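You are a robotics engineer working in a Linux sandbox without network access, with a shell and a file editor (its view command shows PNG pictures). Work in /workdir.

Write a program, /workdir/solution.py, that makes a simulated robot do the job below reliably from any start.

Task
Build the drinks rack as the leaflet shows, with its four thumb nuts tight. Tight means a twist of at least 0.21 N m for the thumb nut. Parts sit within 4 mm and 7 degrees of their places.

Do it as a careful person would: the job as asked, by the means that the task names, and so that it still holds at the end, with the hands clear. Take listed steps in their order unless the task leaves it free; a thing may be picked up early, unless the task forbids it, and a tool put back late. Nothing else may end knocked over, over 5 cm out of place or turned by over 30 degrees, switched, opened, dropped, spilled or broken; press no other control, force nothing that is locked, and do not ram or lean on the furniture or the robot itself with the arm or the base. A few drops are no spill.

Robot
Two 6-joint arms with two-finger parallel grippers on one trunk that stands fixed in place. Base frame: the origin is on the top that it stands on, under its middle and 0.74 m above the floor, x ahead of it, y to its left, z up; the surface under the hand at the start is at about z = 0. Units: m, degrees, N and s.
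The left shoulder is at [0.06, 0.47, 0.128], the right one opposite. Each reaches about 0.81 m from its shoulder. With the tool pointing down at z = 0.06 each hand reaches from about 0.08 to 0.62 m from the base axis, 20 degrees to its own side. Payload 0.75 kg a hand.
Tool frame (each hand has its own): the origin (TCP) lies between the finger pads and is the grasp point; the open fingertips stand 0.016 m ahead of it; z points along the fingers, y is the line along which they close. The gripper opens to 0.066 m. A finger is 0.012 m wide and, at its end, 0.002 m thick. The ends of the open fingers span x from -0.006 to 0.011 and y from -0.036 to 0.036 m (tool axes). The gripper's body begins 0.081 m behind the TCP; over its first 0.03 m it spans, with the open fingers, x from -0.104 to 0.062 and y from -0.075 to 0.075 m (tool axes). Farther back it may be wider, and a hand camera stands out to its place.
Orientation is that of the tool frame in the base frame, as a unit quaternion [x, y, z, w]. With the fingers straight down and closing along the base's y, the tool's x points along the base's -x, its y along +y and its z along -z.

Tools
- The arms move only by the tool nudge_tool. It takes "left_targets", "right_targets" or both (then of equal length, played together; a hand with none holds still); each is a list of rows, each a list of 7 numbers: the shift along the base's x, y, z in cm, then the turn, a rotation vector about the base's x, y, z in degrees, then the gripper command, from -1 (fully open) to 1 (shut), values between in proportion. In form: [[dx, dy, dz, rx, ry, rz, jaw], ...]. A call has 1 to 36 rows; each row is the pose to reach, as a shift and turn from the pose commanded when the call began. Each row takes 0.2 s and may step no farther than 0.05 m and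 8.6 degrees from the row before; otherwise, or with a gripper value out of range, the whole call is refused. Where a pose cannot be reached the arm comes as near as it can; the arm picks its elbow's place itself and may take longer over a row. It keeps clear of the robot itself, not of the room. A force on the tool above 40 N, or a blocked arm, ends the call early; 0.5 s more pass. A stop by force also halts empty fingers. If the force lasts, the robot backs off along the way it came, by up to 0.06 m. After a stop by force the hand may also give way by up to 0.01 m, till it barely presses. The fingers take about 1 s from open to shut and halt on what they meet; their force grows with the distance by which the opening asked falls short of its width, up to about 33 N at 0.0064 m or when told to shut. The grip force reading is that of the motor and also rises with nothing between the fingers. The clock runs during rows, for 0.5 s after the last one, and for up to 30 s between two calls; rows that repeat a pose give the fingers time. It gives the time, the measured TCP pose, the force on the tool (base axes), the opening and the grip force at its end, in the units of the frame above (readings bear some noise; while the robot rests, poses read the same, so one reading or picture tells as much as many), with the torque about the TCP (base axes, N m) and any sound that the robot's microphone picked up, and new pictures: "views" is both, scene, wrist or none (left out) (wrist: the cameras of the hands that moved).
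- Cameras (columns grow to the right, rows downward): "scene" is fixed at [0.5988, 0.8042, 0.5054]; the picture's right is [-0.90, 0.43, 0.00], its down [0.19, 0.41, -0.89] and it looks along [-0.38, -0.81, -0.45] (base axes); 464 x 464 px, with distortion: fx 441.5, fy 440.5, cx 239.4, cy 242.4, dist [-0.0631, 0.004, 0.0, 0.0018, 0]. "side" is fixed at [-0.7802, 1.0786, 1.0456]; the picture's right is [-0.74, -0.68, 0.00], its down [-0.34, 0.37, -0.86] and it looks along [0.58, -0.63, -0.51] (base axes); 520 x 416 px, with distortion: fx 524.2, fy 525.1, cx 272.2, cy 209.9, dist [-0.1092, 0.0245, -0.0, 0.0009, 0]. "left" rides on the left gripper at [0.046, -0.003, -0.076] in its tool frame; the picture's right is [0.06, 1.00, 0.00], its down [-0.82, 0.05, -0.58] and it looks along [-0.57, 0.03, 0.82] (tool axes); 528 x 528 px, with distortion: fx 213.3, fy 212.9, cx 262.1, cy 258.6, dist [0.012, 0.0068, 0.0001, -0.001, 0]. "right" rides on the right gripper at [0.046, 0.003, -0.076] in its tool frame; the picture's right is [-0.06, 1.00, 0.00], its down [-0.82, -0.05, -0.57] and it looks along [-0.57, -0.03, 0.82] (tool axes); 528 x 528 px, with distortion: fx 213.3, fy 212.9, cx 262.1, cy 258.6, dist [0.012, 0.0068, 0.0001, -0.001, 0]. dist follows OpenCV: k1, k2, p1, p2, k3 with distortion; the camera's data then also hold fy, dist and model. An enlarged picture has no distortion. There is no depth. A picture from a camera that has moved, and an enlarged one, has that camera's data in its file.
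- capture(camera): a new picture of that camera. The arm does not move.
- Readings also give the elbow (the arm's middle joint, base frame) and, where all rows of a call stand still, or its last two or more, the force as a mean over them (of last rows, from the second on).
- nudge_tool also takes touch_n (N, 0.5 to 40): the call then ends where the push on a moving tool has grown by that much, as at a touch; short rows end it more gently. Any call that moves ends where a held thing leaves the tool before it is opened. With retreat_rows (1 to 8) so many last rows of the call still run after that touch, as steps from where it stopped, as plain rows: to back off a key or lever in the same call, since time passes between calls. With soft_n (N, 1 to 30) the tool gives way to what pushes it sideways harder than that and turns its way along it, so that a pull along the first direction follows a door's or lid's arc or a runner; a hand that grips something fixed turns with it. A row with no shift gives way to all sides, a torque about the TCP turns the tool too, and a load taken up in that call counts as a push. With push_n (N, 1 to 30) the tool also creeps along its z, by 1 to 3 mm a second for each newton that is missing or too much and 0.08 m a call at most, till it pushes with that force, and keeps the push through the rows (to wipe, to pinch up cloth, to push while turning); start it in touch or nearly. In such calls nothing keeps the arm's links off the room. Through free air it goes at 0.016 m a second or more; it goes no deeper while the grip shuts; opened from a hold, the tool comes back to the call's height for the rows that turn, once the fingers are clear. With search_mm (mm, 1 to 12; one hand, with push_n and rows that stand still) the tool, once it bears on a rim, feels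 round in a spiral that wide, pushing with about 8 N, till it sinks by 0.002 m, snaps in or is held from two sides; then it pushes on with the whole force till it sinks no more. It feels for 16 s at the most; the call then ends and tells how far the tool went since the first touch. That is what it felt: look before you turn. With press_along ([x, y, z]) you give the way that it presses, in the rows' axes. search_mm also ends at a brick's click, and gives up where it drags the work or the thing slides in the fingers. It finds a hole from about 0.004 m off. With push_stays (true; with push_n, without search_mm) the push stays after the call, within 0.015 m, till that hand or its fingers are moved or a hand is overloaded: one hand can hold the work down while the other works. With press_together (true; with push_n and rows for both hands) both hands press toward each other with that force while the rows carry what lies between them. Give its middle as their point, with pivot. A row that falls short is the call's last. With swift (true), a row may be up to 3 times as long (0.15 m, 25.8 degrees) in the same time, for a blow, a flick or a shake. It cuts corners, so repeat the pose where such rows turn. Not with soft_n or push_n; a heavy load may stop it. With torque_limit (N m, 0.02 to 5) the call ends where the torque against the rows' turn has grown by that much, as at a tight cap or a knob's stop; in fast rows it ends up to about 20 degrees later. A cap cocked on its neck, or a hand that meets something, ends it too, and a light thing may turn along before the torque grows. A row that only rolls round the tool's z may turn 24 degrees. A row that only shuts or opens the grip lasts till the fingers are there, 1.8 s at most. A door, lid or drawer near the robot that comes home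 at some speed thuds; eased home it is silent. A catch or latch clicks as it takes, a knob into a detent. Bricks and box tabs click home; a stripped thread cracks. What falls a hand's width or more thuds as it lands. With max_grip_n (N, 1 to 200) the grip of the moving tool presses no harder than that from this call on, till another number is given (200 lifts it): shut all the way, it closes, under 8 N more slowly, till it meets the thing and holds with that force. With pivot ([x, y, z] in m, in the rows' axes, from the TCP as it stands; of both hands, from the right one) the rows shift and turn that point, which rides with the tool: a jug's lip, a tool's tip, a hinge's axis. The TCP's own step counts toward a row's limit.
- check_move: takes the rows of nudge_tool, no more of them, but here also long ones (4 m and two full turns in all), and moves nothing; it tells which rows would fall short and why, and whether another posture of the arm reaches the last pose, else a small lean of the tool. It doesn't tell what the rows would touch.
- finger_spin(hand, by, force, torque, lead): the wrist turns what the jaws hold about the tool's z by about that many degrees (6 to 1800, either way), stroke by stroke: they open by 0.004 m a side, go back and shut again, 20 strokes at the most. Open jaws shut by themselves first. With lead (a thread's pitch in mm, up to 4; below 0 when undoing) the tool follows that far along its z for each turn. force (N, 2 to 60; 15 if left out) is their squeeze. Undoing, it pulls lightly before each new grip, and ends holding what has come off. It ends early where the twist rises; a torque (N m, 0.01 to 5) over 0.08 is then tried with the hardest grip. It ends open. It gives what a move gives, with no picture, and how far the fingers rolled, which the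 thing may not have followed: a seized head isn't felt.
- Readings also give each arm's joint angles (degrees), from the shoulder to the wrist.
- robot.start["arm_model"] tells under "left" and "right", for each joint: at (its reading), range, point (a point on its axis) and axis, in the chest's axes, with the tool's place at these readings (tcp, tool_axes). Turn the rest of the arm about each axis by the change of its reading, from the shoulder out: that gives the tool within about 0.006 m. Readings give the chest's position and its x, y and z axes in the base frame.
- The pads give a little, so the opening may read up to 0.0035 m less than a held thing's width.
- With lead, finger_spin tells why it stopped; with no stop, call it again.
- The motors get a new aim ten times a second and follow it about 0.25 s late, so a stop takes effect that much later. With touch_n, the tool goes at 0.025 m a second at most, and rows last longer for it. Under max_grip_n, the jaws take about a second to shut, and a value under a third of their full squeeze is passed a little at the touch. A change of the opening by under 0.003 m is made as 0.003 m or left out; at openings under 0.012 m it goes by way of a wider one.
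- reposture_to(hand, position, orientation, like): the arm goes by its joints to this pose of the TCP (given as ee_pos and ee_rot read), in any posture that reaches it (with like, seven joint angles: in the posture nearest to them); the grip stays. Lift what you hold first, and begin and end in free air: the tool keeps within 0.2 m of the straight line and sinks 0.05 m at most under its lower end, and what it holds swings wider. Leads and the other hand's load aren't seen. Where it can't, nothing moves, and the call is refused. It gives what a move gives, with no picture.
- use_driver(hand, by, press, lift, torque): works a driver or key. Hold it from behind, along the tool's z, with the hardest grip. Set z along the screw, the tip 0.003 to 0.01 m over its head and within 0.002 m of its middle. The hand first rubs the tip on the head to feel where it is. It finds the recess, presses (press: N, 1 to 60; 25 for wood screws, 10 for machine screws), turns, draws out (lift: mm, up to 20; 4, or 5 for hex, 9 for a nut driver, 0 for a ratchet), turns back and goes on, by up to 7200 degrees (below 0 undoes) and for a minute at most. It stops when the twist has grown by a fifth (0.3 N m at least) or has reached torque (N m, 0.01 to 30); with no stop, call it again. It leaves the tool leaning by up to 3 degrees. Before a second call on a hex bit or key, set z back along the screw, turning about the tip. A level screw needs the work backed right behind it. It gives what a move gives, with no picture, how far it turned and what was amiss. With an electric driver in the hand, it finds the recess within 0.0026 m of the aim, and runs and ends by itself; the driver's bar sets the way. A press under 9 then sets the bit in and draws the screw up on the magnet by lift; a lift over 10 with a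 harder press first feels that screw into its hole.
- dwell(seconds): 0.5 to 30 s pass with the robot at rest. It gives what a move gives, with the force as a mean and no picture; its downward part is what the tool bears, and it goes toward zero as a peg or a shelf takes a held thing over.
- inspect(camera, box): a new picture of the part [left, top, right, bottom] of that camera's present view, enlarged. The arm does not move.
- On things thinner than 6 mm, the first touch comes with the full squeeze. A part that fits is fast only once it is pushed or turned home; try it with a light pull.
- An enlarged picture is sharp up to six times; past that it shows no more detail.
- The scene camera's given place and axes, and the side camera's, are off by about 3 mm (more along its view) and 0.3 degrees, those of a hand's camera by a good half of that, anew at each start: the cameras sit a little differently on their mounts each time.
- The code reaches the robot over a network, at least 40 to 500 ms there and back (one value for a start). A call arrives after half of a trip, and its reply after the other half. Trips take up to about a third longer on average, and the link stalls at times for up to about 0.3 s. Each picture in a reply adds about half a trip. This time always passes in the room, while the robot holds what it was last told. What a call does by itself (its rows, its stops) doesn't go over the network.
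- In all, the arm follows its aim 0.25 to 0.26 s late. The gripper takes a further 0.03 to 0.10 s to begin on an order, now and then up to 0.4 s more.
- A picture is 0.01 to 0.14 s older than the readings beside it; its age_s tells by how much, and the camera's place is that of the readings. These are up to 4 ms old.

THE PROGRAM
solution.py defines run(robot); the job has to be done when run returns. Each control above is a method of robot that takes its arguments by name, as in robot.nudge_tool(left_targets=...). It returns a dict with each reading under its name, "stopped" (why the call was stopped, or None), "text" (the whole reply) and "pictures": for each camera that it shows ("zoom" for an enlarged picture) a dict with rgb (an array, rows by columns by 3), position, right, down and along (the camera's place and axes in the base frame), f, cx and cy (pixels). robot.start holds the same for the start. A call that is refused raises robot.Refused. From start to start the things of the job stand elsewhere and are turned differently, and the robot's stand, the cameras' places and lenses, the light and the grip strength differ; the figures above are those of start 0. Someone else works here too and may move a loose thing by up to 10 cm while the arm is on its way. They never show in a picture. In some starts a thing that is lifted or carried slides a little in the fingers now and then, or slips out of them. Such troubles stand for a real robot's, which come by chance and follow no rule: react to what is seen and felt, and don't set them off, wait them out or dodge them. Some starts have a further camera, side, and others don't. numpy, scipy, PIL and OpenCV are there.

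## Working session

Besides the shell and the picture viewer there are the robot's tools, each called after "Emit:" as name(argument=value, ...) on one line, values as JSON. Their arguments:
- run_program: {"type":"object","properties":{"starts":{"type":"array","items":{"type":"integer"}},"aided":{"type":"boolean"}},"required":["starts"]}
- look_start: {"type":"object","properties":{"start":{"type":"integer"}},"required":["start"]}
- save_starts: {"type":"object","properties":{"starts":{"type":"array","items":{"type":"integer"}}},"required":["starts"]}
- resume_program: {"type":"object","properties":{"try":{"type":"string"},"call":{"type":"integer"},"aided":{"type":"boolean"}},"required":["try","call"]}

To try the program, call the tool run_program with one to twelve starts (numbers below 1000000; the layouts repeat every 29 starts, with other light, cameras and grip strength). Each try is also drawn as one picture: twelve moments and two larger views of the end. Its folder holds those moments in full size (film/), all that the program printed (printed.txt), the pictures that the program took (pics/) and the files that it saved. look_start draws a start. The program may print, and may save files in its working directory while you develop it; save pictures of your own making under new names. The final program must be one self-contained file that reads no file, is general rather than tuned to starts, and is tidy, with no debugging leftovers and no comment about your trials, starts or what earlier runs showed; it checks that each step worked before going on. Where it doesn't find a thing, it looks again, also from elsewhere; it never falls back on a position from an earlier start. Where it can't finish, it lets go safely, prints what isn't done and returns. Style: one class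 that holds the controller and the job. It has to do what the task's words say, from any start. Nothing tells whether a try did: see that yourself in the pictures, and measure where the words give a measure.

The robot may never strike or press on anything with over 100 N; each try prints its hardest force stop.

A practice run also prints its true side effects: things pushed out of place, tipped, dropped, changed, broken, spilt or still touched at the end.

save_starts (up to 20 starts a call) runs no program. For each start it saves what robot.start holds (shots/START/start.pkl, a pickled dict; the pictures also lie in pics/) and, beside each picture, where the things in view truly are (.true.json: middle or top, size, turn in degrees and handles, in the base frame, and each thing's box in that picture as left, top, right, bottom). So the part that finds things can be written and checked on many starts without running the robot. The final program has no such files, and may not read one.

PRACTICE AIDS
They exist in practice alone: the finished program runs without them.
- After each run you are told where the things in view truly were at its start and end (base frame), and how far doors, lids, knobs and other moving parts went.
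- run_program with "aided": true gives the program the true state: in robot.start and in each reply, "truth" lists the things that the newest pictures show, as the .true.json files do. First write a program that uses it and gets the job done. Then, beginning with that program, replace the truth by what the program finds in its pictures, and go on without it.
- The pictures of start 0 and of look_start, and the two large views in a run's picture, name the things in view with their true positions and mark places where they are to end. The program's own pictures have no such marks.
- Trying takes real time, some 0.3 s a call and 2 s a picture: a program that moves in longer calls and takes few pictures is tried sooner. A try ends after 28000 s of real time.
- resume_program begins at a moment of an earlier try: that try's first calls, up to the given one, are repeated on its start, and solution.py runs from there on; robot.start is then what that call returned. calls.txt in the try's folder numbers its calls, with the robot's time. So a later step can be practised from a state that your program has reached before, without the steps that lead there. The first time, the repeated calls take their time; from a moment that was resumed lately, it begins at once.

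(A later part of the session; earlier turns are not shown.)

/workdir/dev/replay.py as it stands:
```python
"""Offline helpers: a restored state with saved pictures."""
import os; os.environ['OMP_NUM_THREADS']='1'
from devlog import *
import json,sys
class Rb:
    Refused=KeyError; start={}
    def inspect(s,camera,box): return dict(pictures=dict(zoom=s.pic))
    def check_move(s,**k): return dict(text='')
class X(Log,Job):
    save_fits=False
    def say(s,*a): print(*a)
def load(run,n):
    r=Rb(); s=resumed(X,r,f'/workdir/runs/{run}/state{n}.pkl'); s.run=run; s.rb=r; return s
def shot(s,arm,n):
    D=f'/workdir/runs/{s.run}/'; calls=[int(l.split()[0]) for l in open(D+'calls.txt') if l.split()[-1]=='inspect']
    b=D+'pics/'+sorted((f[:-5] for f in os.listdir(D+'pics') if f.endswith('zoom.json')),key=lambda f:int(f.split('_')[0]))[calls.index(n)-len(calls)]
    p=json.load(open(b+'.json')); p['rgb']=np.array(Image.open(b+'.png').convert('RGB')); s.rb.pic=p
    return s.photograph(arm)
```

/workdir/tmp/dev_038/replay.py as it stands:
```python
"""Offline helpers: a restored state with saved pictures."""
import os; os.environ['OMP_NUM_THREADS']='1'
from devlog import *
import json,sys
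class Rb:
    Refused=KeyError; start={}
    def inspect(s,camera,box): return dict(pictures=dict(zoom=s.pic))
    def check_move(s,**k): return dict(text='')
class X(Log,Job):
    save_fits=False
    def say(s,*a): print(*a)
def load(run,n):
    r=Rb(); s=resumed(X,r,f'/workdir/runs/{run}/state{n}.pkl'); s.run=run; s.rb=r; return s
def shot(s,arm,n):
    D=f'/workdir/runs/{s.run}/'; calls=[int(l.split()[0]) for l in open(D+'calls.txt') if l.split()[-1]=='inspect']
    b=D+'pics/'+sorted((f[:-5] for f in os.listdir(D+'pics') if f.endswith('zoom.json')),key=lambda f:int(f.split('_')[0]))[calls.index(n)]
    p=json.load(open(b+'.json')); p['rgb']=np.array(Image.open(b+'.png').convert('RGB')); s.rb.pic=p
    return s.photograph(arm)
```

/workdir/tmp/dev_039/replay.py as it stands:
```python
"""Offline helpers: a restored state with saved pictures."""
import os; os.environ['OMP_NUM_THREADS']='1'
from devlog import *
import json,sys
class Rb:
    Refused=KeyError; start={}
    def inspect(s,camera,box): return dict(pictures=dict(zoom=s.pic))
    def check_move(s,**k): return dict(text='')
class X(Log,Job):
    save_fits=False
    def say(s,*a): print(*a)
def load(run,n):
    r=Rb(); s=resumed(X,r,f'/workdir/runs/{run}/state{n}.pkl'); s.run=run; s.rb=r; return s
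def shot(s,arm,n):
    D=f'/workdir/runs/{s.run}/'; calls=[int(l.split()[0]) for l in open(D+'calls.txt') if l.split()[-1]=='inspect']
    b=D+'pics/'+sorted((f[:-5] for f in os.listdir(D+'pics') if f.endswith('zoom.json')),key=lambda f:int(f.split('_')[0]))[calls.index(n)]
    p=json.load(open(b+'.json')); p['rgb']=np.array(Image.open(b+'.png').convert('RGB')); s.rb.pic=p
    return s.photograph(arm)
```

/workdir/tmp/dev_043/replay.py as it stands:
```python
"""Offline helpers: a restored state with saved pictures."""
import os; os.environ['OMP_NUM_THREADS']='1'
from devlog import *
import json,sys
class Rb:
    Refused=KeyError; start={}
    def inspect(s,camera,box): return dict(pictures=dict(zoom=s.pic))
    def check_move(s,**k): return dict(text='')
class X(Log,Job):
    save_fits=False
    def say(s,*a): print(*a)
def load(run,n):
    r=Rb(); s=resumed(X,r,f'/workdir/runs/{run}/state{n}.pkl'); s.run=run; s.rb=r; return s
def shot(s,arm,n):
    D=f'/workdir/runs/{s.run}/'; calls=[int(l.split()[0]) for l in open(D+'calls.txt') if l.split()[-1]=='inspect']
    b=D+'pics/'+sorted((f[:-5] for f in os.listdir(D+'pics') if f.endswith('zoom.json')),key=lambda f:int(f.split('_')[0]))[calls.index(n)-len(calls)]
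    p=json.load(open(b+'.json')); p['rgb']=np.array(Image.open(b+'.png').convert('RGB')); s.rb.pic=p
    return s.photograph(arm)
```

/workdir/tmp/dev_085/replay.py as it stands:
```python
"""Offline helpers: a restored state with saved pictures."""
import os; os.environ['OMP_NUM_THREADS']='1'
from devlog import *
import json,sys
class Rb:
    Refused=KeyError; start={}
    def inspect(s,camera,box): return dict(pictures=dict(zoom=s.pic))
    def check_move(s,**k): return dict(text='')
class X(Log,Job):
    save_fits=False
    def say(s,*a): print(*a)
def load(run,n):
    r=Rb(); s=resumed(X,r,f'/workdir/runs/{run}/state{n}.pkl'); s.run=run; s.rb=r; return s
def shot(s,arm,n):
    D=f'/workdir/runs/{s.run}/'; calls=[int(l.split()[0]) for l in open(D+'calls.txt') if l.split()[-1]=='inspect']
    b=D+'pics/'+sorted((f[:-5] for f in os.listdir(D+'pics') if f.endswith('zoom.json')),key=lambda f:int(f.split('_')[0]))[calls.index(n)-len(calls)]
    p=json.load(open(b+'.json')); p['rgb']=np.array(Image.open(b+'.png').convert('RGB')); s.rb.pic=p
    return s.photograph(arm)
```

```bash
cd /workdir && cat dev/core.py
```

```text
from sight import *

# ---------------------------------------------------------------- the arms' figures

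JOINT_LOW = np.array([-150, -60, -69, -140, 14, -168]) * DEG
JOINT_HIGH = np.array([150, 66, 80, 140, 122, 168]) * DEG
STIFFNESS = np.array([43, 265, 227, 10.4, 37, 10.4])
FULL_OPEN = .066
# What is estimated for each arm: joint offsets, the stand's place, the camera's mount, and
# joint offsets that hold only near the present posture.
OFFSET, STAND, MOUNT, LOCAL = slice(0, 6), slice(6, 12), slice(12, 18), slice(18, 24)
ARM_DOUBT = np.r_[np.array([1, 1, 1, 2.5, 2.5, 2.5]) * DEG, [5 * MM, 4 * MM, 2 * MM], [.35 * DEG] * 3,
                  [2 * MM] * 3, [.2 * DEG] * 3, np.array([.04, .04, .05, .12, .12, .12]) * DEG]
# A joint trails its command by: bias + direction * (friction + rubbing * |torque|) + give * torque.
TRAIL = np.array([[0, .26, 0, 0], [0, .15, .08, 0], [0, .35, 0, 0], [0, .13, 0, 0], [0, .1, 0, 0],
                  [0, .28, 0, 0]]) * DEG
TRAIL_DOUBT = np.array([[.1, .1, 0, 0], [.6, .12, .03, .15], [.5, .1, 0, .1], [.3, .06, 0, 1], [.3, .06, 0, .6],
                        [.1, .1, 0, 0]]) * DEG


def doubts(across, height, tilt, yaw):
    """Standard deviations of a pose, given in mm and degrees."""
    return np.array([across * MM, across * MM, height * MM, tilt * DEG, tilt * DEG, yaw * DEG])


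def name_of(item):
    return f'{item.kind} tag' if item.kind in TAG_COLOURS else item.kind


def middle_of(thing):
    return (thing.shape.low + thing.shape.high) / 2


def carry_over(T, centre):
    """Turns a small twist in the frame T into a twist about centre in the outer frame."""
    R, A = T[:3, :3], np.zeros((6, 6))
    A[:3, :3] = A[3:, 3:] = R
    A[:3, 3:] = np.cross(R.T, centre - T[:3, 3]).T
    return A


class Core:
    def wake_up(self, robot):
        self.robot = robot
        self.everything, self.caution = [], 0
        self.doubt = np.zeros((0, 0))
        self.left, self.right = self.arms = [self.new_arm(name) for name in ('left', 'right')]
        self.take_readings(robot.start)
        for arm in self.arms:
            picture = robot.start['pictures'][arm.name]
            arm.mount = inverse(pose(arm.shoulder) @ links(arm.q)[6]) @ self.camera_pose(picture)
            arm.lens = Record(f=picture['f'], centre=np.array([picture['cx'], picture['cy']]),
                              size=len(picture['rgb']))
            arm.seen_at = arm.q

    def log(self, *a):
        pass

    # ------------------------------------------------------------ what is believed

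    def new_states(self, deviations):
        start = len(self.doubt)
        self.doubt = np.pad(self.doubt, (0, len(deviations)))
        self.doubt[start:, start:] = np.diag(deviations ** 2)
        return np.arange(start, len(self.doubt))

    def new_arm(self, name):
        start = self.robot.start
        shoulder = np.add(start['chest position'], start['arm_model'][name]['point'][1])
        return Record(name=name, kind='arm', shoulder=shoulder, shape=SHAPES['grasp'], T=None, aim=None, rest=None,
                      lost=True, errors=np.zeros(len(ARM_DOUBT)), states=self.new_states(ARM_DOUBT), opening=FULL_OPEN,
                      fingers_seen=False, casts=[], idle=[.07], trail=TRAIL.copy(),
                      trail_doubt=np.array([np.diag(row ** 2) for row in TRAIL_DOUBT]))

    def new_thing(self, kind, T=None, deviations=np.zeros(6), parent=None):
        thing = Record(kind=kind, shape=SHAPES[kind], states=self.new_states(np.zeros(6)), parent=None, T=None,
                       last=None, errand=None, fallen=False)
        self.everything.append(thing)
        if T is not None:
            self.believe(thing, T, deviations, parent)
        return thing

    @property
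    def things(self):
        """The things whose place is known."""
        return [thing for thing in self.everything if self.known(thing)]

    def known(self, thing):
        return thing is None or thing.kind == 'arm' or thing.T is not None and self.known(thing.parent)

    def believe(self, thing, T, deviations, parent=None, frame=None):
        """Sets a thing at T in its parent, forgetting what was known of its pose."""
        thing.T, thing.parent = T, parent
        self.doubt[thing.states] = self.doubt[:, thing.states] = 0
        self.loosen(thing, deviations, frame)

    def loosen(self, thing, deviations, frame=None):
        """Adds to the doubt on a thing's pose; the deviations hold in frame (the parent's axes at the thing)."""
        A = carry_over(inverse(thing.T) @ (pose(thing.T[:3, 3]) if frame is None else frame), np.zeros(3))
        self.doubt[np.ix_(thing.states, thing.states)] += A * deviations ** 2 @ A.T

    def lose(self, thing, fallen=False):
        thing.last, thing.T, thing.parent = self.where(thing), None, None
        thing.fallen |= bool(fallen)

    @staticmethod
    def distrust(thing):
        """Drops where a fallen part seemed to lie, so that it is sought anew from where it fell."""
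        thing.T, thing.parent, thing.fallen = None, None, True

    def held(self, arm):
        return next((thing for thing in self.things if thing.parent is arm), None)

    @staticmethod
    def holds(arm):
        return max(arm.grip.width - 4.5 * MM, MM) < arm.width < arm.grip.width + 3 * MM

    def where(self, thing):
        if thing is None:
            return np.eye(4)
        return self.frames(thing, thing.q)[6] if thing.kind == 'arm' else self.where(thing.parent) @ thing.T

    def family(self, thing):
        """The thing with all that stands on it, or an arm with what it holds."""
        return [thing] + [t for child in self.things if child.parent is thing for t in self.family(child)]

    @staticmethod
    def stand(arm):
        return pose(arm.shoulder) @ twist(arm.errors[STAND])

    def frames(self, arm, q):
        """Where the links and the tool truly are when the joints read q."""
        return self.stand(arm) @ np.array(links(q + arm.errors[OFFSET] + arm.errors[LOCAL]))

    def posture(self, arm, T, margin=0.):
        """The joint readings that truly bring the tool to T, or None if it is out of reach."""
        q = joints_for(inverse(self.stand(arm)) @ T)
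        if q is not None:
            q = q - arm.errors[OFFSET] - arm.errors[LOCAL]
            if (q > JOINT_LOW + margin).all() and (q < JOINT_HIGH - margin).all():
                return q
        return None

    def sensitivity(self, thing, centre):
        """How a thing or a tool moves (a twist about centre) with each of the estimated figures."""
        J = np.zeros((6, len(self.doubt)))
        while thing is not None and thing.kind != 'arm':
            J[:, thing.states] = carry_over(self.where(thing), centre)
            thing = thing.parent
        if thing is not None:
            joints = np.array([carry_over(T, centre)[:, 3 + axis]
                               for T, axis in zip(self.frames(thing, thing.q), JOINT_AXES)]).T
            J[:, thing.states[OFFSET]] = J[:, thing.states[LOCAL]] = joints
            J[:, thing.states[STAND]] = carry_over(self.stand(thing), centre)
        return J

    # ------------------------------------------------------------ seeing

    @staticmethod
    def camera_pose(picture):
        U, _, V = np.linalg.svd(np.c_[picture['right'], picture['down'], picture['along']])
        return pose(picture['position'], U @ V)

    def camera(self, arm, tool=None):
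        return (self.where(arm) if tool is None else tool) @ arm.mount @ twist(arm.errors[MOUNT])

    def photograph(self, arm, points=None, border=.012):
        """A picture of the hand's camera, enlarged to show the given points."""
        size = arm.lens.size
        box = [0, 0, size, size]
        if points is not None:
            points = apply(inverse(self.camera(arm)), points)
            points[:, 2] = np.maximum(points[:, 2], .02)
            pixels, extra = project(arm.lens, points), arm.lens.f * border / points[:, 2:]
            low, high = np.clip((pixels - extra).min(0), 0, size), np.clip((pixels + extra).max(0), 0, size)
            side = int(np.clip((high - low).max(), size / 4, size))
            corner = np.clip((low + high - side) / 2, 0, size - side).astype(int)
            box = [*corner.tolist(), *(corner + side).tolist()]
        picture = self.robot.inspect(camera=arm.name, box=box)['pictures']['zoom']
        q = joints_for(pose(-arm.shoulder) @ self.camera_pose(picture) @ inverse(arm.mount))
        arm.q = arm.q if q is None else q
        for each in self.arms:
            self.fade(each)
        view = Record(arm=arm, f=picture['f'], centre=np.array([picture['cx'], picture['cy']]),
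                      size=np.array(picture['rgb'].shape[1::-1]), up=self.camera(arm)[2, :3],
                      image=cv2.GaussianBlur(picture['rgb'].astype(np.float32), (0, 0), .6) + 8)
        self.log('picture', view, picture)
        return view

    def fade(self, arm):
        """Forgets the local joint offsets as far as the arm has moved since the last picture."""
        keep, local = np.exp(-np.abs(arm.q - arm.seen_at).sum() / .5), arm.states[LOCAL]
        arm.seen_at = arm.q
        arm.errors[LOCAL] *= keep
        self.doubt[local] *= keep
        self.doubt[:, local] *= keep
        self.doubt[local, local] += (1 - keep ** 2) * ARM_DOUBT[LOCAL] ** 2

    def other(self, arm):
        return self.right if arm is self.left else self.left

    def scene(self, arm, tool=None):
        """All known shapes in the frame of this hand's camera: the things first, then its own fingers."""
        other, tool = self.other(arm), self.where(arm) if tool is None else tool
        shapes = [(thing.shape, self.where(thing)) for thing in self.things]
        shapes += [(FINGERS[side], T @ pose((0, side * hand.width / 2, 0)))
                   for hand, T in ((arm, tool), (other, self.where(other))) for side in (-1, 1)]
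        shapes += [(SHAPES['table'], np.eye(4)), (SHAPES['hand'], self.where(other))]
        to_camera = inverse(self.camera(arm, tool))
        return [(form, to_camera @ T) for form, T in shapes]

    def compare(self, view, thing):
        """Matches a thing with what stands on it, or the hand's own fingertips, to the picture."""
        arm, camera = view.arm, self.camera(view.arm)
        centre = apply(self.where(thing), middle_of(thing))
        J = self.sensitivity(thing, centre) - self.sensitivity(arm, centre)
        J[:, arm.states[MOUNT]] -= carry_over(camera, centre)
        J = carry_over(pose(axes=camera[:3, :3].T), np.zeros(3)) @ J
        doubt = J @ self.doubt @ J.T + np.diag(doubts(.15, .25, .08, .08) ** 2)
        group = self.family(thing)
        which = [k for k, t in enumerate(self.things + [arm, arm]) if any(t is member for member in group)]
        fit = match(view, self.scene(arm), which, apply(inverse(camera), centre), doubt)
        fit.J, fit.doubt, fit.T = J, doubt, thing.T
        fit.surprise = np.sqrt(fit.step @ np.linalg.solve(doubt, fit.step))
        return fit

    def accept(self, fit):
        """Corrects all beliefs by a match."""
        prior = np.linalg.inv(fit.doubt)
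        gain = self.doubt @ fit.J.T @ prior
        self.doubt -= gain @ (fit.doubt - np.linalg.inv(fit.information + prior)) @ gain.T
        self.doubt = (self.doubt + self.doubt.T) / 2
        change = gain @ fit.step
        for arm in self.arms:
            arm.errors += change[arm.states]
        for thing in self.things:
            thing.T = thing.T @ twist(change[thing.states])

    def measure(self, view, thing, guesses=(), least=.6, count=12, enough=1.):
        """Looks for a thing where it is believed to be, and at the guesses. True if the picture shows it."""
        believed, best, thing.astray = thing.T, None, True
        for thing.T in (believed, *guesses):
            fit = self.compare(view, thing)
            fit.good = fit.score > least and fit.count >= count and fit.surprise < 6
            thing.astray &= fit.score < .35 and fit.count >= count
            self.log('measure', view, thing, fit)
            if fit.good and (best is None or fit.score > best.score + .02):
                best = fit
                if fit.score > enough:
                    break
        thing.T = believed if best is None else best.T
        if best is not None:
            self.accept(best)
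        return best is not None

    # ------------------------------------------------------------ moving

    def take_readings(self, reply):
        for arm in self.arms:
            axes = Rotation.from_quat(reply[arm.name + '_ee_rot']).as_matrix()
            q = joints_for(pose(np.array(reply[arm.name + '_ee_pos']) - arm.shoulder, axes))
            arm.q = arm.q if q is None else q
            arm.width = reply[arm.name + '_gripper_width']
            arm.squeeze = reply[arm.name + '_finger_force']  # LOG
        self.reply = reply

    def reposture(self, arm, q):
        """Goes to q by an absolute command, after which the commanded pose is known again."""
        T = pose(arm.shoulder) @ links(q)[6]
        mirror = -1 if arm is self.left else 1
        like = np.array([mirror * q[0], q[1], 0, q[2] + np.pi / 2, mirror * q[3], q[4], mirror * q[5]]) / DEG
        self.take_readings(self.robot.reposture_to(
            hand=arm.name, position=T[:3, 3].tolist(), orientation=Rotation.from_matrix(T[:3, :3]).as_quat().tolist(),
            like=like.tolist()))
        arm.aim, arm.rest, arm.lost = q, q, False

    @staticmethod
    def trail_terms(q, direction):
        torque = gravity(q)
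        return np.c_[np.ones(6), direction, direction * np.abs(torque), torque - [0, 3, 3.8, 0, 0, 0]]

    def resting_aim(self, arm, q=None):
        """The command that holds the arm at q, or where it is, with no joint straining against its friction."""
        q = arm.q if q is None else q
        return q + (arm.trail * self.trail_terms(q, np.zeros(6))).sum(1)

    @staticmethod
    def targets(origin, postures, opening):
        """Rows for the robot's tools: the shifts and turns from the posture origin to the postures."""
        origin = links(origin)[6]
        return [[*(100 * (T - origin)[:3, 3]).tolist(), *(turn_of(T @ inverse(origin)) / DEG).tolist(),
                 1 - 2 * opening / FULL_OPEN] for T in (links(q)[6] for q in postures)]

    def play(self, arm, aims, **options):
        """Sends the commanded postures as rows. False if the arm was stopped on its way."""
        if arm.aim is None:
            arm.aim, arm.lost = self.resting_aim(arm), True
        rows, last = [], arm.aim
        for aim in aims:
            count, widest = 1, 8 * DEG if (aim - last)[:5].any() else 22 * DEG
            while True:
                poses = [links(last + (aim - last) * k / count)[6] for k in range(count + 1)]
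                steps = np.array([np.r_[(b - a)[:3, 3], turn_of(b @ inverse(a))] for a, b in zip(poses, poses[1:])])
                size = max(np.linalg.norm(steps[:, :3], axis=1).max() / .045,
                           np.linalg.norm(steps[:, 3:], axis=1).max() / widest)
                if size < 1:
                    break
                count = int(count * size) + 1
            rows += [last + (aim - last) * (k + 1) / count for k in range(count)]
            last = aim
        while rows:
            targets = list(takewhile(lambda row: np.linalg.norm(row[3:6]) < 160,
                                     self.targets(arm.aim, rows[:36], arm.opening)))
            reply = self.robot.nudge_tool(**{arm.name + '_targets': targets}, views='none', **options)
            self.take_readings(reply)
            arm.aim, rows = rows[len(targets) - 1], rows[len(targets):]
            self.log('reply', arm, reply)
            stopped = reply['stopped'] or 'out of reach' in reply['text']
            if "robot's body" in reply['text']:
                self.caution = min(self.caution + 3 * MM, 15 * MM)
            if stopped:
                arm.aim = None
                self.take_readings(self.robot.dwell(seconds=1))
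                arm.rest = self.resting_aim(arm)
            thing = self.held(arm)
            if thing is not None and not self.holds(arm):
                self.lose(thing, fallen=True)
                raise RuntimeError(f'the {name_of(thing)} slipped out of the fingers')
            if stopped:
                return False
        return True

    def follow(self, arm, path, push=None, free=True):
        """Moves through the postures of path, leading each joint by what it is expected to trail.

        With push, the tool presses with that force at the end."""
        start, last, aims, direction = arm.q, arm.q, [], np.zeros(6)
        for q in path:
            direction = np.clip(direction + (q - last) / (.04 * DEG), -1, 1)
            terms, last = self.trail_terms(q, direction), q
            aims.append(q + (arm.trail * terms).sum(1))
        if push is not None:
            lead = jacobian(last)[:3].T @ push / STIFFNESS
            aims += [aims[-1] + lead * share for share in (.5, 1, 1)]
        arm.rest = self.resting_aim(arm, last)
        if not self.play(arm, aims):
            return False
        if push is not None:
            arm.rest = self.resting_aim(arm)
        elif free:
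            self.log('trail', arm, last, direction)
            for j in np.flatnonzero(np.abs(direction) == 1):
                doubt = arm.trail_doubt[j]
                doubt[0, 0] += (.04 * DEG) ** 2 + (.25 * DEG) ** 2 * min(np.abs(last - start).sum(), 1)
                gain = doubt @ terms[j] / (terms[j] @ doubt @ terms[j] + (.1 * DEG) ** 2)
                arm.trail[j] += gain * np.clip(last[j] - arm.q[j], -3 * DEG, 3 * DEG)
                doubt -= np.outer(gain, terms[j] @ doubt)
        return True
```

```bash
cd /workdir && cat tmp/leantest.py; echo ------; cat tmp/nipset.py; echo -----; cat dev/sight.py
```

```text
import sys,re; sys.path[:0]=['/workdir/dev','/workdir/tmp']
from replay import *
run=sys.argv[1]
L=open(f'/workdir/runs/{run}/out.txt').read().split('\n')
k0=next(k for k,l in enumerate(L) if 'TIPPING' in l); n0=int(re.search(r'#(\d+)',L[k0]).group(1))
s=load(run,max(int(l.split()[-1]) for l in L[:k0] if 'SAVED' in l)); s.say=lambda *a:None
cards=[t for t in s.things if t.parent is s.deck and t.kind in('sign','divider')]
home={a.name:a.q for a in s.arms}; seen=set(); edge=False
park={a.name:s.posture(a,pose(a.shoulder+(.24,-.03*np.sign(a.shoulder[1]),.19),pointing(0,0))) for a in s.arms}
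for l in L[k0:]:
    if ' NIP ' in l or 'TIPPING' in l or 'CHECKING' in l: print('   ',l[7:]); edge=edge or ' NIP ' in l
    if 'TRUTH divider' in l or 'TRUTH sign' in l: print('        truth',l.split()[3],l.split()[-1])
    m=re.search(r'#(\d+) +pic\d+ (\w+) (deck|divider|sign)',l)
    if not m or m.group(1) in seen or not(edge or m.group(3)!='deck'): continue
    seen.add(m.group(1)); arm=getattr(s,m.group(2)); o=s.other(arm); o.q=park[o.name]
    arm.width=.027 if edge else FULL_OPEN
    for c in cards: s.believe(c,c.errand.slot,SEATED,s.deck)
    v=shot(s,arm,int(m.group(1))); ok=s.measure(v,s.deck,count=60,least=.45); out=''
    for c in cards:
        ax=FACES[c.kind]; res=[]
        for lean in (0,1,-1):
            e=np.eye(3)[ax]; T=c.errand.slot@twist(np.r_[0,0,0,np.cross(UP,e)*lean*6.5*DEG],.005*UP)
            s.believe(c,T,doubts(.5,.3,1.2,.4),s.deck); f=s.compare(v,c)
            gain=s.doubt@f.J.T@np.linalg.inv(f.doubt); T2=T@twist((gain@f.step)[c.states])
            res.append((f.score,f.count,apply(inverse(c.errand.slot)@T2,c.shape.high*UP)[ax]*1000))
        s.believe(c,c.errand.slot,SEATED,s.deck)
        b=max(res); out+=(' | %.2f %.2f %.2f n%3d top %5.1f'%(*[r[0] for r in res],b[1],b[2])) if b[1]>90 and b[0]>.5 else ' |'+' '*30
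    print(m.group(1),'E' if edge else 'F',int(ok),out); edge=False
------
import os,re,sys,json
def pic_of(run,n):
    D=f'/workdir/runs/{run}/'; calls=[int(l.split()[0]) for l in open(D+'calls.txt') if l.split()[-1]=='inspect']
    return D+'pics/'+sorted((f[:-5] for f in os.listdir(D+'pics') if f.endswith('zoom.json')),key=lambda f:int(f.split('_')[0]))[calls.index(n)-len(calls)]
def nips(run):
    L=open(f'/workdir/runs/{run}/out.txt').read().split('\n'); out=[]
    for k,l in enumerate(L):
        if ' NIP ' in l:
            n=int(re.search(r'#(\d+)',next(m for m in L[k:] if ' pic' in m)).group(1)); out.append((n,*l.split()[3:6]))
    return out
if __name__=='__main__':
    sys.path.insert(0,'dev'); from tile import tile
    fs=[]
    for r in ('088_start276','088_start283'):
        print(nips(r)); fs+=[pic_of(r,n[0])+'.png' for n in (nips(r)[:5]+nips(r)[-3:])]
    tile(fs,'tmp/t.png',4,360)
-----
from shapes import *

# ---------------------------------------------------------------- matching shapes to pictures
# A scene is a list of (shape, pose in the camera's frame).

POINT_GAP = 6
CONTRAST = np.array([[1 / 3, 1 / 3, 1 / 3], [1.2, -1.2, 0], [.7, .7, -1.4]], np.float32).T


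def project(view, points):
    return points[..., :2] / points[..., 2:] * view.f + view.centre


def rays(view, pixels):
    pixels = np.asarray(pixels, float)
    return np.concatenate([(pixels - view.centre) / view.f, np.ones(pixels.shape[:-1] + (1,))], -1)


def cast(scene, directions, up):
    """Depth, shaded colour and scene index of what each ray meets first."""
    count = len(directions)
    depth, colour, who = np.full(count, np.inf), np.full((count, 3), np.nan), np.full(count, -1)
    for k, (form, T) in enumerate(scene):
        eye, way = -T[:3, 3] @ T[:3, :3], directions @ T[:3, :3] + 1e-9
        a, b = (form.low - 1e-4 - eye) / way, (form.high + 1e-4 - eye) / way
        near, far = np.minimum(a, b).max(1), np.maximum(a, b).min(1)
        i = np.flatnonzero((near < far) & (far > 0) & (near < depth))
        if not len(i):
            continue
        slope = (way[i] @ form.planes[:, :3].T).astype(np.float32)
        slope[slope == 0] = 1e-12
        reach = (form.planes[:, 3] - form.planes[:, :3] @ eye).astype(np.float32) / slope
        entry = np.where(slope < 0, reach, -np.inf)
        near = np.maximum.reduceat(entry, form.first, 1)
        far = np.minimum.reduceat(np.where(slope < 0, np.inf, reach), form.first, 1)
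        near[(near > far) | (near <= 0)] = np.inf
        hit = near.min(1) < depth[i]
        face = np.where(form.owner == near[hit].argmin(1)[:, None], entry[hit], -np.inf).argmax(1)
        light = .6 + .4 * np.clip(form.planes[face, :3] @ (up @ T[:3, :3]), 0, 1)
        depth[i[hit]], colour[i[hit]], who[i[hit]] = near[hit].min(1), form.colours[face] * light[:, None], k
    return depth, colour, who


def outline(view, scene, which, most=2400):
    """Points on the edges of the shapes `which` that should show, with the contrast expected across each."""
    found = []
    for k in which:
        form, T = scene[k]
        front = (form.planes[:, :3] @ (-T[:3, 3] @ T[:3, :3]) > form.planes[:, 3])[form.faces]
        normals = form.planes[form.faces, :3] @ T[:3, :3].T
        bend = (normals[:, 0] * normals[:, 1]).sum(1)
        shown = front.any(1) & (~front.all(1) | (bend < .85))
        ends, crease, corner = apply(T, form.edges[shown]), front.all(1)[shown], normals[shown].sum(1)
        run = ends[:, 1] - ends[:, 0]
        outward = unit(np.where(crease[:, None], corner, np.cross(ends[:, 0], run)))
        outward *= np.sign((outward * corner).sum(1))[:, None]
        inset = form.rounding[shown, None] * (outward - corner / (1 + bend[shown, None]))
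        count = np.linalg.norm(run, axis=1) * view.f / np.maximum(ends[:, :, 2].mean(1), .05) / POINT_GAP
        count = np.clip(count, 1, 150).astype(int)
        j = np.repeat(np.arange(len(ends)), count)
        share = (np.arange(count.sum()) - np.repeat(np.cumsum(count) - count, count) + .5) / count[j]
        found.append(np.c_[ends[j, 0] + share[:, None] * run[j], run[j], inset[j], crease[j], np.full(len(j), k)])
    found = np.concatenate(found)
    found = found[found[:, 2] > .02]
    pixels = project(view, found[:, :3])
    inside = np.flatnonzero(((pixels > 3) & (pixels < view.size - 4)).all(1))
    inside = inside[np.linspace(0, len(inside) - 1, min(len(inside), most)).astype(int)]
    points, run, inset, crease, owner = np.split(found[inside], [3, 6, 9, 10], 1)
    pixels = pixels[inside]
    across = unit((project(view, points + 1e-3 * run) - pixels)[:, ::-1] * [-1, 1])
    depth, colour, who = cast(scene, rays(view, np.r_[pixels - 1.5 * across, pixels + 1.5 * across, pixels]), view.up)
    before, after, _ = np.log(colour.reshape(3, -1, 3) + 8)
    change = (after - before) @ CONTRAST
    strength = np.linalg.norm(change, axis=1)
    keep = ((depth.reshape(3, -1)[2] > points[:, 2] - 5e-4) & (strength > .15)
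            & (who.reshape(3, -1)[:2] == owner[:, 0]).any(0))
    points = (points + inset)[keep]
    return Record(points=points, pixels=project(view, points), across=across[keep], change=unit(change[keep]),
                  strength=np.maximum(strength[keep], .25), crease=crease[keep, 0] > 0)


def edge_peaks(view, edge, reach):
    """Offsets and weights of the matching colour steps across each outline point."""
    steps = np.arange(-reach - 3, reach + 4)
    along, profile = edge.across[:, ::-1] * [1, -1], 0
    for k in range(-2, 3):
        at = ((edge.pixels + k * along)[:, None] + steps[:, None] * edge.across[:, None]).astype(np.float32)
        profile = profile + cv2.remap(view.image, at[..., 0], at[..., 1], cv2.INTER_LINEAR,
                                      borderMode=cv2.BORDER_REPLICATE)
    rise = 2 * (profile[:, 3:-1] - profile[:, 1:-3]) / (profile[:, 4:] + profile[:, :-4])
    rise = np.einsum('psc,pc->ps', rise, edge.change @ CONTRAST.T)
    rise = np.maximum(rise, -rise * np.where(edge.crease, .7, .25)[:, None])
    a, b, c = rise[:, :-2], rise[:, 1:-1], rise[:, 2:]
    offset = steps[3:-3] + np.clip(.5 * (a - c) / np.minimum(a - 2 * b + c, -1e-6), -.5, .5)
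    return offset, np.where((b >= a) & (b > c) & (b > .05), np.minimum(b / (.4 * edge.strength[:, None]), 1), 0)


def slide(view, edge, centre, doubt):
    """The likeliest pixels of the outline: each of a few bendings that doubt allows is slid over the picture."""
    root = np.linalg.cholesky(doubt)
    motion = image_motion(view, edge.points, centre) @ root
    shift = motion.mean(0)
    reach = float(np.clip(3 * np.linalg.norm(shift, axis=1).max(), 6, 110))
    stride = max(1, round(reach / 18))
    _, sizes, modes = np.linalg.svd((motion - shift).reshape(-1, 6) / np.sqrt(len(motion)), full_matrices=False)
    counts = np.minimum((sizes[:2] / max(stride, 1.5)).astype(int), (3, 2))
    image = np.log(cv2.GaussianBlur(view.image, (0, 0), .7 * stride + .3)[::stride, ::stride]) @ CONTRAST
    reach = int(reach / stride)
    pad = reach + 40
    slopes = np.pad(np.dstack([cv2.Sobel(image, -1, 1, 0, scale=.25), cv2.Sobel(image, -1, 0, 1, scale=.25)]),
                    ((pad, pad), (pad, pad), (0, 0)))
    some = np.linspace(0, len(edge.pixels) - 1, min(len(edge.pixels), 150)).astype(int)
    weights = (np.c_[edge.change * edge.across[:, :1], edge.change * edge.across[:, 1:]]
               / (.25 * edge.strength[:, None]))[some].astype(np.float32)
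    against = np.where(edge.crease[some], .6, -.3).astype(np.float32)
    moves = stride * np.dstack(np.meshgrid(*[np.arange(-reach, reach + 1)] * 2))
    spread = np.linalg.inv(shift @ shift.T + 9 * np.eye(2))
    places = []
    for amounts in product(*[np.arange(-n, n + 1) * 2.6 / (n + .5) for n in counts]):
        pixels = project(view, apply(twist(root @ (amounts @ modes[:2]), centre), edge.points))
        cells = np.clip(np.round(pixels[some] / stride).astype(int) + pad, reach, len(slopes) - reach - 1)
        score = np.array([slopes[y - reach:y + reach + 1, x - reach:x + reach + 1] @ w
                          for (x, y), w in zip(cells, weights)]).clip(-1, 1)
        score = np.where(score > 0, score, -score * against[:, None, None]).mean(0)
        score -= .012 * (((moves @ spread) * moves).sum(2) + np.dot(amounts, amounts))
        best = np.unravel_index(score.argmax(), score.shape)
        places.append((score[best], pixels + moves[best]))
    return [pixels for _, pixels in sorted(places, key=lambda place: -place[0])[:4]]


def image_motion(view, points, centre):
    """How the pixels of points change with a twist about centre."""
    J = np.zeros((len(points), 2, 3))
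    J[:, 0, 0] = J[:, 1, 1] = 1
    J[:, :, 2] = -points[:, :2] / points[:, 2:]
    J *= view.f / points[:, 2, None, None]
    return np.concatenate([J, np.cross((points - centre)[:, None], J)], 2)


def match(view, scene, which, centre, doubt):
    """The twist about centre, of covariance doubt, that lays the shapes `which` on the picture.

    Also gives the information that the picture holds on it, and the share of the outline that was found."""
    prior, first = np.linalg.inv(doubt), outline(view, scene, which)
    best = Record(step=np.zeros(6), information=0 * prior, score=0., count=len(first.points))
    best.edge = first  # LOG
    if best.count < 12:
        return best
    J = image_motion(view, first.points, centre)
    reach = 3 * np.sqrt(np.einsum('pia,ab,pib->pi', J, doubt, J).mean(0).max())
    for goal in slide(view, first, centre, doubt) + [None] if reach > 8 else [None]:
        M, edge = np.eye(4), first
        for _ in range(3 * (goal is not None)):
            points = apply(M, first.points)
            J = image_motion(view, points, centre).reshape(-1, 6)
            pull = J.T @ (goal - project(view, points)).ravel() / len(points) - prior @ untwist(M, centre)
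            M = twist(np.linalg.solve(J.T @ J / len(points) + prior, pull), centre) @ M
        for stage, widths in enumerate(((6, 4, 2.5) if reach > 8 else (4, 2.5), (2, 1.3, .8))):
            if stage or goal is not None:
                edge = outline(view, [(form, M @ T if k in which else T) for k, (form, T) in enumerate(scene)], which)
            if len(edge.points) < 12:
                break
            rest, each = apply(inverse(M), edge.points), np.arange(len(edge.points))
            offset, quality = edge_peaks(view, edge, int(3 * widths[0]) + 1)
            for width in np.repeat(widths, 3):
                points = apply(M, rest)
                miss = offset - ((project(view, points) - edge.pixels) * edge.across).sum(1)[:, None]
                weight = quality / (1 + (miss / width) ** 2 / 2) ** 2
                miss, weight = miss[each, weight.argmax(1)], weight.max(1)
                J = (image_motion(view, points, centre) * edge.across[:, :, None]).sum(1)
                scaled = weight / (max(width, 1) ** 2 * max(1, len(weight) / 100))
                information = J.T @ (scaled[:, None] * J)
                pull = J.T @ (scaled * miss) - prior @ untwist(M, centre)
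                M = twist(np.linalg.solve(information + prior, pull), centre) @ M
        else:
            found = (np.abs(miss) < max(1.2, .35 * MM * view.f / points[:, 2].mean())) & (weight > .1)
            if found.mean() > best.score:
                best = Record(step=untwist(M, centre), information=information, score=found.mean(), count=len(miss))
                best.edge, edge.found, edge.at = edge, found, project(view, apply(M, rest))  # LOG
            if best.score > .8:
                break
    return best
```

```bash
cd /workdir && for r in 274 283; do echo == $r; timeout 280 python3 tmp/leantest.py 088_start$r; done 2>&1 | cut -c1-130
```

```text
== 274
    #1452 TIPPING divider 1
    #1452 TIPPING divider 1
    #1452 NIP divider right 10
1454 E 1  |                               | 0.81 0.32 0.54 n137 top  -0.2 | 0.94 0.90 0.93 n122 top  -0.2
1463 F 1  |                               | 0.91 0.56 0.91 n151 top  -4.5 | 0.99 0.96 0.96 n340 top   0.1
        truth divider 7
    #1463 TIPPING sign 1
    #1463 NIP sign right 30
1465 E 1  |                               | 0.45 0.02 0.78 n103 top  -5.6 | 0.77 0.70 0.73 n251 top   0.3
1482 F 1  | 0.81 0.81 0.76 n121 top   0.0 | 0.78 0.08 0.73 n116 top  -4.0 | 0.94 0.97 0.51 n356 top   6.2
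        truth sign 7
    #1482 CHECKING
1508 F 1  | 0.84 0.82 0.79 n123 top   0.1 | 0.82 0.15 0.82 n112 top  -3.9 | 0.93 0.97 0.52 n349 top   6.2
        truth sign 7
    #1508 NIP sign right 30
1510 E 1  |                               | 0.57 0.23 0.68 n111 top  -5.5 | 0.45 0.89 0.51 n466 top   6.3
1519 F 1  | 0.81 0.81 0.80 n124 top   0.1 | 0.81 0.12 0.88 n109 top  -4.7 | 0.96 0.86 0.94 n361 top   0.1
        truth sign 0
1520 F 1  | 0.78 0.76 0.63 n173 top  -0.0 |                               | 0.85 0.80 0.92 n209 top  -1.1
        truth divider 0
1523 F 1  | 0.79 0.77 0.90 n155 top  -3.6 |                               | 0.98 0.97 0.97 n208 top   0.1
        truth divider 0
1524 F 1  | 0.85 0.84 0.84 n189 top  -0.4 |                               | 0.93 0.87 0.93 n189 top  -1.4
        truth divider 7
    #1524 NIP divider right 10
1527 E 1  |                               | 0.42 0.35 0.66 n144 top  -4.8 | 0.95 0.93 0.95 n118 top  -1.0
1540 F 1  |                               | 0.77 0.73 0.88 n155 top  -3.8 | 0.96 0.93 0.95 n200 top   0.2
        truth divider 0
    #1550 TIPPING divider -1
    #1550 NIP divider right 40
1552 E 1  | 0.80 0.47 0.40 n121 top  -0.1 |                               |                              
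1570 F 1  | 0.84 0.78 0.87 n157 top   0.5 |                               | 0.97 0.95 0.96 n216 top   0.0
        truth divider 7
    #1570 TIPPING divider -1
    #1570 TIPPING sign -1
    #1570 NIP sign right 30
1573 E 1  |                               | 0.78 0.58 0.80 n116 top  -1.2 | 0.67 0.63 0.63 n424 top   0.0
1582 F 1  | 0.84 0.93 0.46 n128 top   4.5 | 0.82 0.85 0.81 n127 top   0.5 | 0.84 0.64 0.96 n355 top  -3.2
        truth sign 5
    #1582 CHECKING
1608 F 1  | 0.77 0.87 0.47 n121 top   4.5 | 0.74 0.84 0.74 n117 top   0.3 | 0.80 0.61 0.93 n366 top  -2.7
        truth sign 5
    #1608 NIP sign right 30
1610 E 1  |                               | 0.61 0.57 0.63 n110 top  -1.3 | 0.91 0.48 0.90 n298 top  -5.0
1619 F 1  | 0.93 0.97 0.10 n122 top   5.3 | 0.91 0.88 0.85 n119 top   0.1 | 0.95 0.83 0.93 n361 top   0.2
        truth sign 0
1620 F 1  | 0.87 0.92 0.09 n172 top   5.4 |                               | 0.83 0.80 0.90 n207 top  -1.0
        truth divider 7
1623 F 1  | 0.84 0.78 0.85 n156 top  -0.4 |                               | 0.97 0.97 0.95 n199 top   0.2
        truth divider 7
1624 F 1  | 0.86 0.86 0.96 n190 top  -2.3 |                               | 0.93 0.85 0.91 n176 top   0.3
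        truth divider 0
== 283
    #1548 TIPPING divider 1
    #1548 NIP divider right 30
1550 E 1  | 0.77 0.37 0.37 n111 top  -0.3 |                               |                              
1560 F 1  | 0.81 0.83 0.80 n157 top   0.6 |                               | 0.99 0.98 0.98 n204 top   0.1
        truth divider 7
    #1560 TIPPING divider 1
    #1560 NIP divider right 0
1563 E 1  |                               | 0.79 0.34 0.55 n151 top  -0.4 | 0.95 0.88 0.97 n116 top  -1.3
1576 F 1  |                               | 0.79 0.56 0.86 n150 top  -5.3 | 0.97 0.95 0.85 n335 top   0.0
        truth divider 7
    #1576 TIPPING sign 1
    #1576 NIP sign right 20
1578 E 1  |                               | 0.38 0.04 0.86 n105 top  -5.4 | 0.69 0.72 0.44 n360 top   5.6
1595 F 0  | 0.77 0.13 0.90 n124 top  -5.2 | 0.72 0.73 0.76 n113 top  -3.6 | 0.89 0.90 0.79 n358 top   5.7
        truth sign 7
    #1595 CHECKING
1621 F 0  | 0.81 0.13 0.94 n123 top  -5.2 | 0.81 0.79 0.83 n109 top  -3.8 | 0.91 0.90 0.84 n355 top   2.3
        truth sign 7
    #1621 NIP sign right 20
1623 E 1  |                               | 0.38 0.09 0.90 n108 top  -5.6 | 0.79 0.81 0.32 n396 top   6.3
1640 F 1  | 0.81 0.44 0.90 n129 top  -5.0 | 0.76 0.09 0.82 n113 top  -4.7 | 0.88 0.80 0.94 n364 top  -1.7
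        truth sign 0
1641 F 1  | 0.70 0.43 0.82 n172 top  -4.9 |                               | 0.81 0.78 0.88 n206 top  -1.4
        truth divider 7
1644 F 1  | 0.84 0.86 0.77 n156 top   0.2 |                               | 0.99 0.99 0.98 n212 top   1.4
        truth divider 7
1645 F 1  | 0.85 0.93 0.86 n192 top   2.3 |                               | 0.94 0.89 0.93 n179 top   0.1
        truth divider 7
    #1645 NIP divider right 0
1648 E 1  |                               | 0.62 0.34 0.60 n157 top   0.8 |                              
1665 F 1  |                               | 0.72 0.64 0.84 n155 top  -3.0 | 0.97 0.91 0.96 n201 top  -0.2
        truth divider 0
    #1672 TIPPING divider -1
    #1672 TIPPING divider -1
    #1672 NIP divider right 0
1674 E 1  |                               | 0.55 0.60 0.42 n156 top   4.6 |                              
1687 F 1  |                               | 0.82 0.78 0.85 n155 top  -0.4 | 0.92 0.89 0.93 n212 top  -1.7
        truth divider 7
    #1687 TIPPING sign -1
    #1687 NIP sign right 20
1689 E 1  |                               | 0.61 0.64 0.54 n127 top   4.7 | 0.46 0.08 0.78 n325 top  -6.2
1698 F 0  | 0.85 0.46 0.90 n128 top  -5.5 | 0.83 0.92 0.15 n131 top   5.4 | 0.80 0.55 0.88 n358 top  -6.7
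        truth sign 7
    #1698 CHECKING
1727 F 0  | 0.84 0.15 0.92 n131 top  -5.4 | 0.86 0.93 0.15 n134 top   5.7 | 0.79 0.54 0.83 n371 top  -6.8
        truth sign 7
1729 F 1  |                               |                               | 0.92 0.35 0.92 n190 top  -6.8
        truth sign 7
    #1729 NIP sign right 20
1731 E 0  |                               | 0.77 0.74 0.48 n111 top   3.3 | 0.68 0.68 0.66 n238 top  -0.5
1740 F 1  | 0.91 0.14 0.92 n127 top  -5.2 | 0.90 0.94 0.11 n130 top   5.1 | 0.87 0.79 0.93 n363 top  -1.7
        truth sign 0
1741 F 1  | 0.81 0.08 0.87 n167 top  -5.3 |                               | 0.82 0.80 0.87 n205 top  -1.6
        truth divider 7
1744 F 1  | 0.87 0.85 0.77 n151 top  -2.0 |                               | 0.99 0.98 0.97 n219 top  -0.0
        truth divider 7
1745 F 1  | 0.86 0.93 0.85 n194 top   2.4 |                               | 0.95 0.90 0.94 n180 top   0.1
        truth divider 7
    #1745 NIP divider right 0
1748 E 1  |                               | 0.61 0.74 0.44 n176 top   5.0 | 0.95 0.89 0.96 n 91 top  -1.2
1757 F 1  |                               | 0.73 0.55 0.81 n154 top  -3.0 | 0.90 0.88 0.90 n205 top  -1.8
        truth divider 0
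```

```bash
cd /workdir && grep -n "def track" -A16 dev/search.py; grep -n "def seen" -A22 dev/search.py dev/plan.py; grep -n "divider\|sign" dev/shapes.py dev/plan.py | cut -c1-170
```

```text
329:    def track(self, view, plate):
330-        """Measures a plate; where the picture shows plainly that it has been pushed, looks for it nearby."""
331-        whole = plate.parent or plate
332-        if whole is not plate:
333-            self.measure(view, whole, least=.5, count=60)
334-        if self.measure(view, plate, count=60) or not plate.astray:
335-            return
336-        self.loosen(whole, doubts(7, 0, 0, 2.5))
337-        guesses = [whole.T @ pose((x, y, 0), spin(2, yaw * DEG))
338-                   for x, y, yaw in product((0, -.022, .022), (0, -.022, .022), (0, -7, 7))]
339-        self.log('ASTRAY', plate.kind)
340-        wide = self.photograph(view.arm)
341-        if not (self.measure(wide, whole, least=.5, count=100)
342-                or self.measure(wide, whole, guesses[1:], least=.55, count=100, enough=.65)):
343-            raise RuntimeError(f'the {plate.kind} is not where it was')
344-        self.measure(view, plate, count=60)
345-
dev/search.py:319:    def seen(self, arm, tool, target):
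dev/search.py-320-        """The share of a thing, or of some points, that the hand's camera has in sight with the tool at this pose."""
dev/search.py-321-        points = target if isinstance(target, np.ndarray) else apply(self.where(target), hull_points(target.shape))
dev/search.py-322-        points = apply(inverse(self.camera(arm, tool)), points)
dev/search.py-323-        pixels = project(arm.lens, points) / arm.lens.size
dev/search.py-324-        shapes = [entry for entry, thing in zip_longest(self.scene(arm, tool), self.things) if thing is not target]
dev/search.py-325-        depth = cast(shapes, points / points[:, 2:], UP)[0]
dev/search.py-326-        framed = ((pixels > .02) & (pixels < (.98, .85))).all(1) & (points[:, 2] > .02)
dev/search.py-327-        return np.mean(framed & (depth > points[:, 2] - .015))
dev/search.py-328-
dev/search.py-329-    def track(self, view, plate):
dev/search.py-330-        """Measures a plate; where the picture shows plainly that it has been pushed, looks for it nearby."""
dev/search.py-331-        whole = plate.parent or plate
dev/search.py-332-        if whole is not plate:
dev/search.py-333-            self.measure(view, whole, least=.5, count=60)
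dev/search.py-334-        if self.measure(view, plate, count=60) or not plate.astray:
dev/search.py-335-            return
dev/search.py-336-        self.loosen(whole, doubts(7, 0, 0, 2.5))
dev/search.py-337-        guesses = [whole.T @ pose((x, y, 0), spin(2, yaw * DEG))
dev/search.py-338-                   for x, y, yaw in product((0, -.022, .022), (0, -.022, .022), (0, -7, 7))]
dev/search.py-339-        self.log('ASTRAY', plate.kind)
dev/search.py-340-        wide = self.photograph(view.arm)
dev/search.py-341-        if not (self.measure(wide, whole, least=.5, count=100)
dev/shapes.py:6:               nut=(50, 50, 50), divider=(170, 117, 124), red=(160, 72, 62), orange=(165, 110, 52),
dev/shapes.py:8:               post=(150, 150, 163), sign=(175, 168, 162), wall=(88, 88, 95), stud=(120, 118, 118),
dev/shapes.py:96:    divider=shape(block(0, 0, 80, 5, 0, 50, 'divider', 1)),
dev/shapes.py:99:    sign=shape(block(0, 0, 5, 150, 0, 60, 'sign', .5) + block(-2.5, 0, .1, 149, 54, 59.5, 'stripe')),
dev/plan.py:32:    divider=[(1, 5, (0, 0, 16), 0), (1, 5, (22, 0, 16), 1), (1, 5, (-22, 0, 16), 1), (1, 5, (0, 0, 26), 1)],
dev/plan.py:34:    sign=[(0, 5, (0, 0, 18), 0), (0, 5, (0, 0, 32), 1)],
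dev/plan.py:38:TURNS = dict(post=4, sign=1, deck=1, nut=6)
dev/plan.py:39:DEPTH = dict(divider=.012, sign=.012, post=.028, deck=.016, nut=.007, **{colour: .008 for colour in TAG_COLOURS})
dev/plan.py:176:        # A touch of an opening finger tips a divider in its slot, so those on the deck are given more room.
dev/plan.py:177:        shapes += [(SHAPES['leeway'], self.where(t)) for t in things if t.kind == 'divider' and t.parent is self.deck]
dev/plan.py:479:        if thing.kind in ('divider', 'sign') and rest is None:
```

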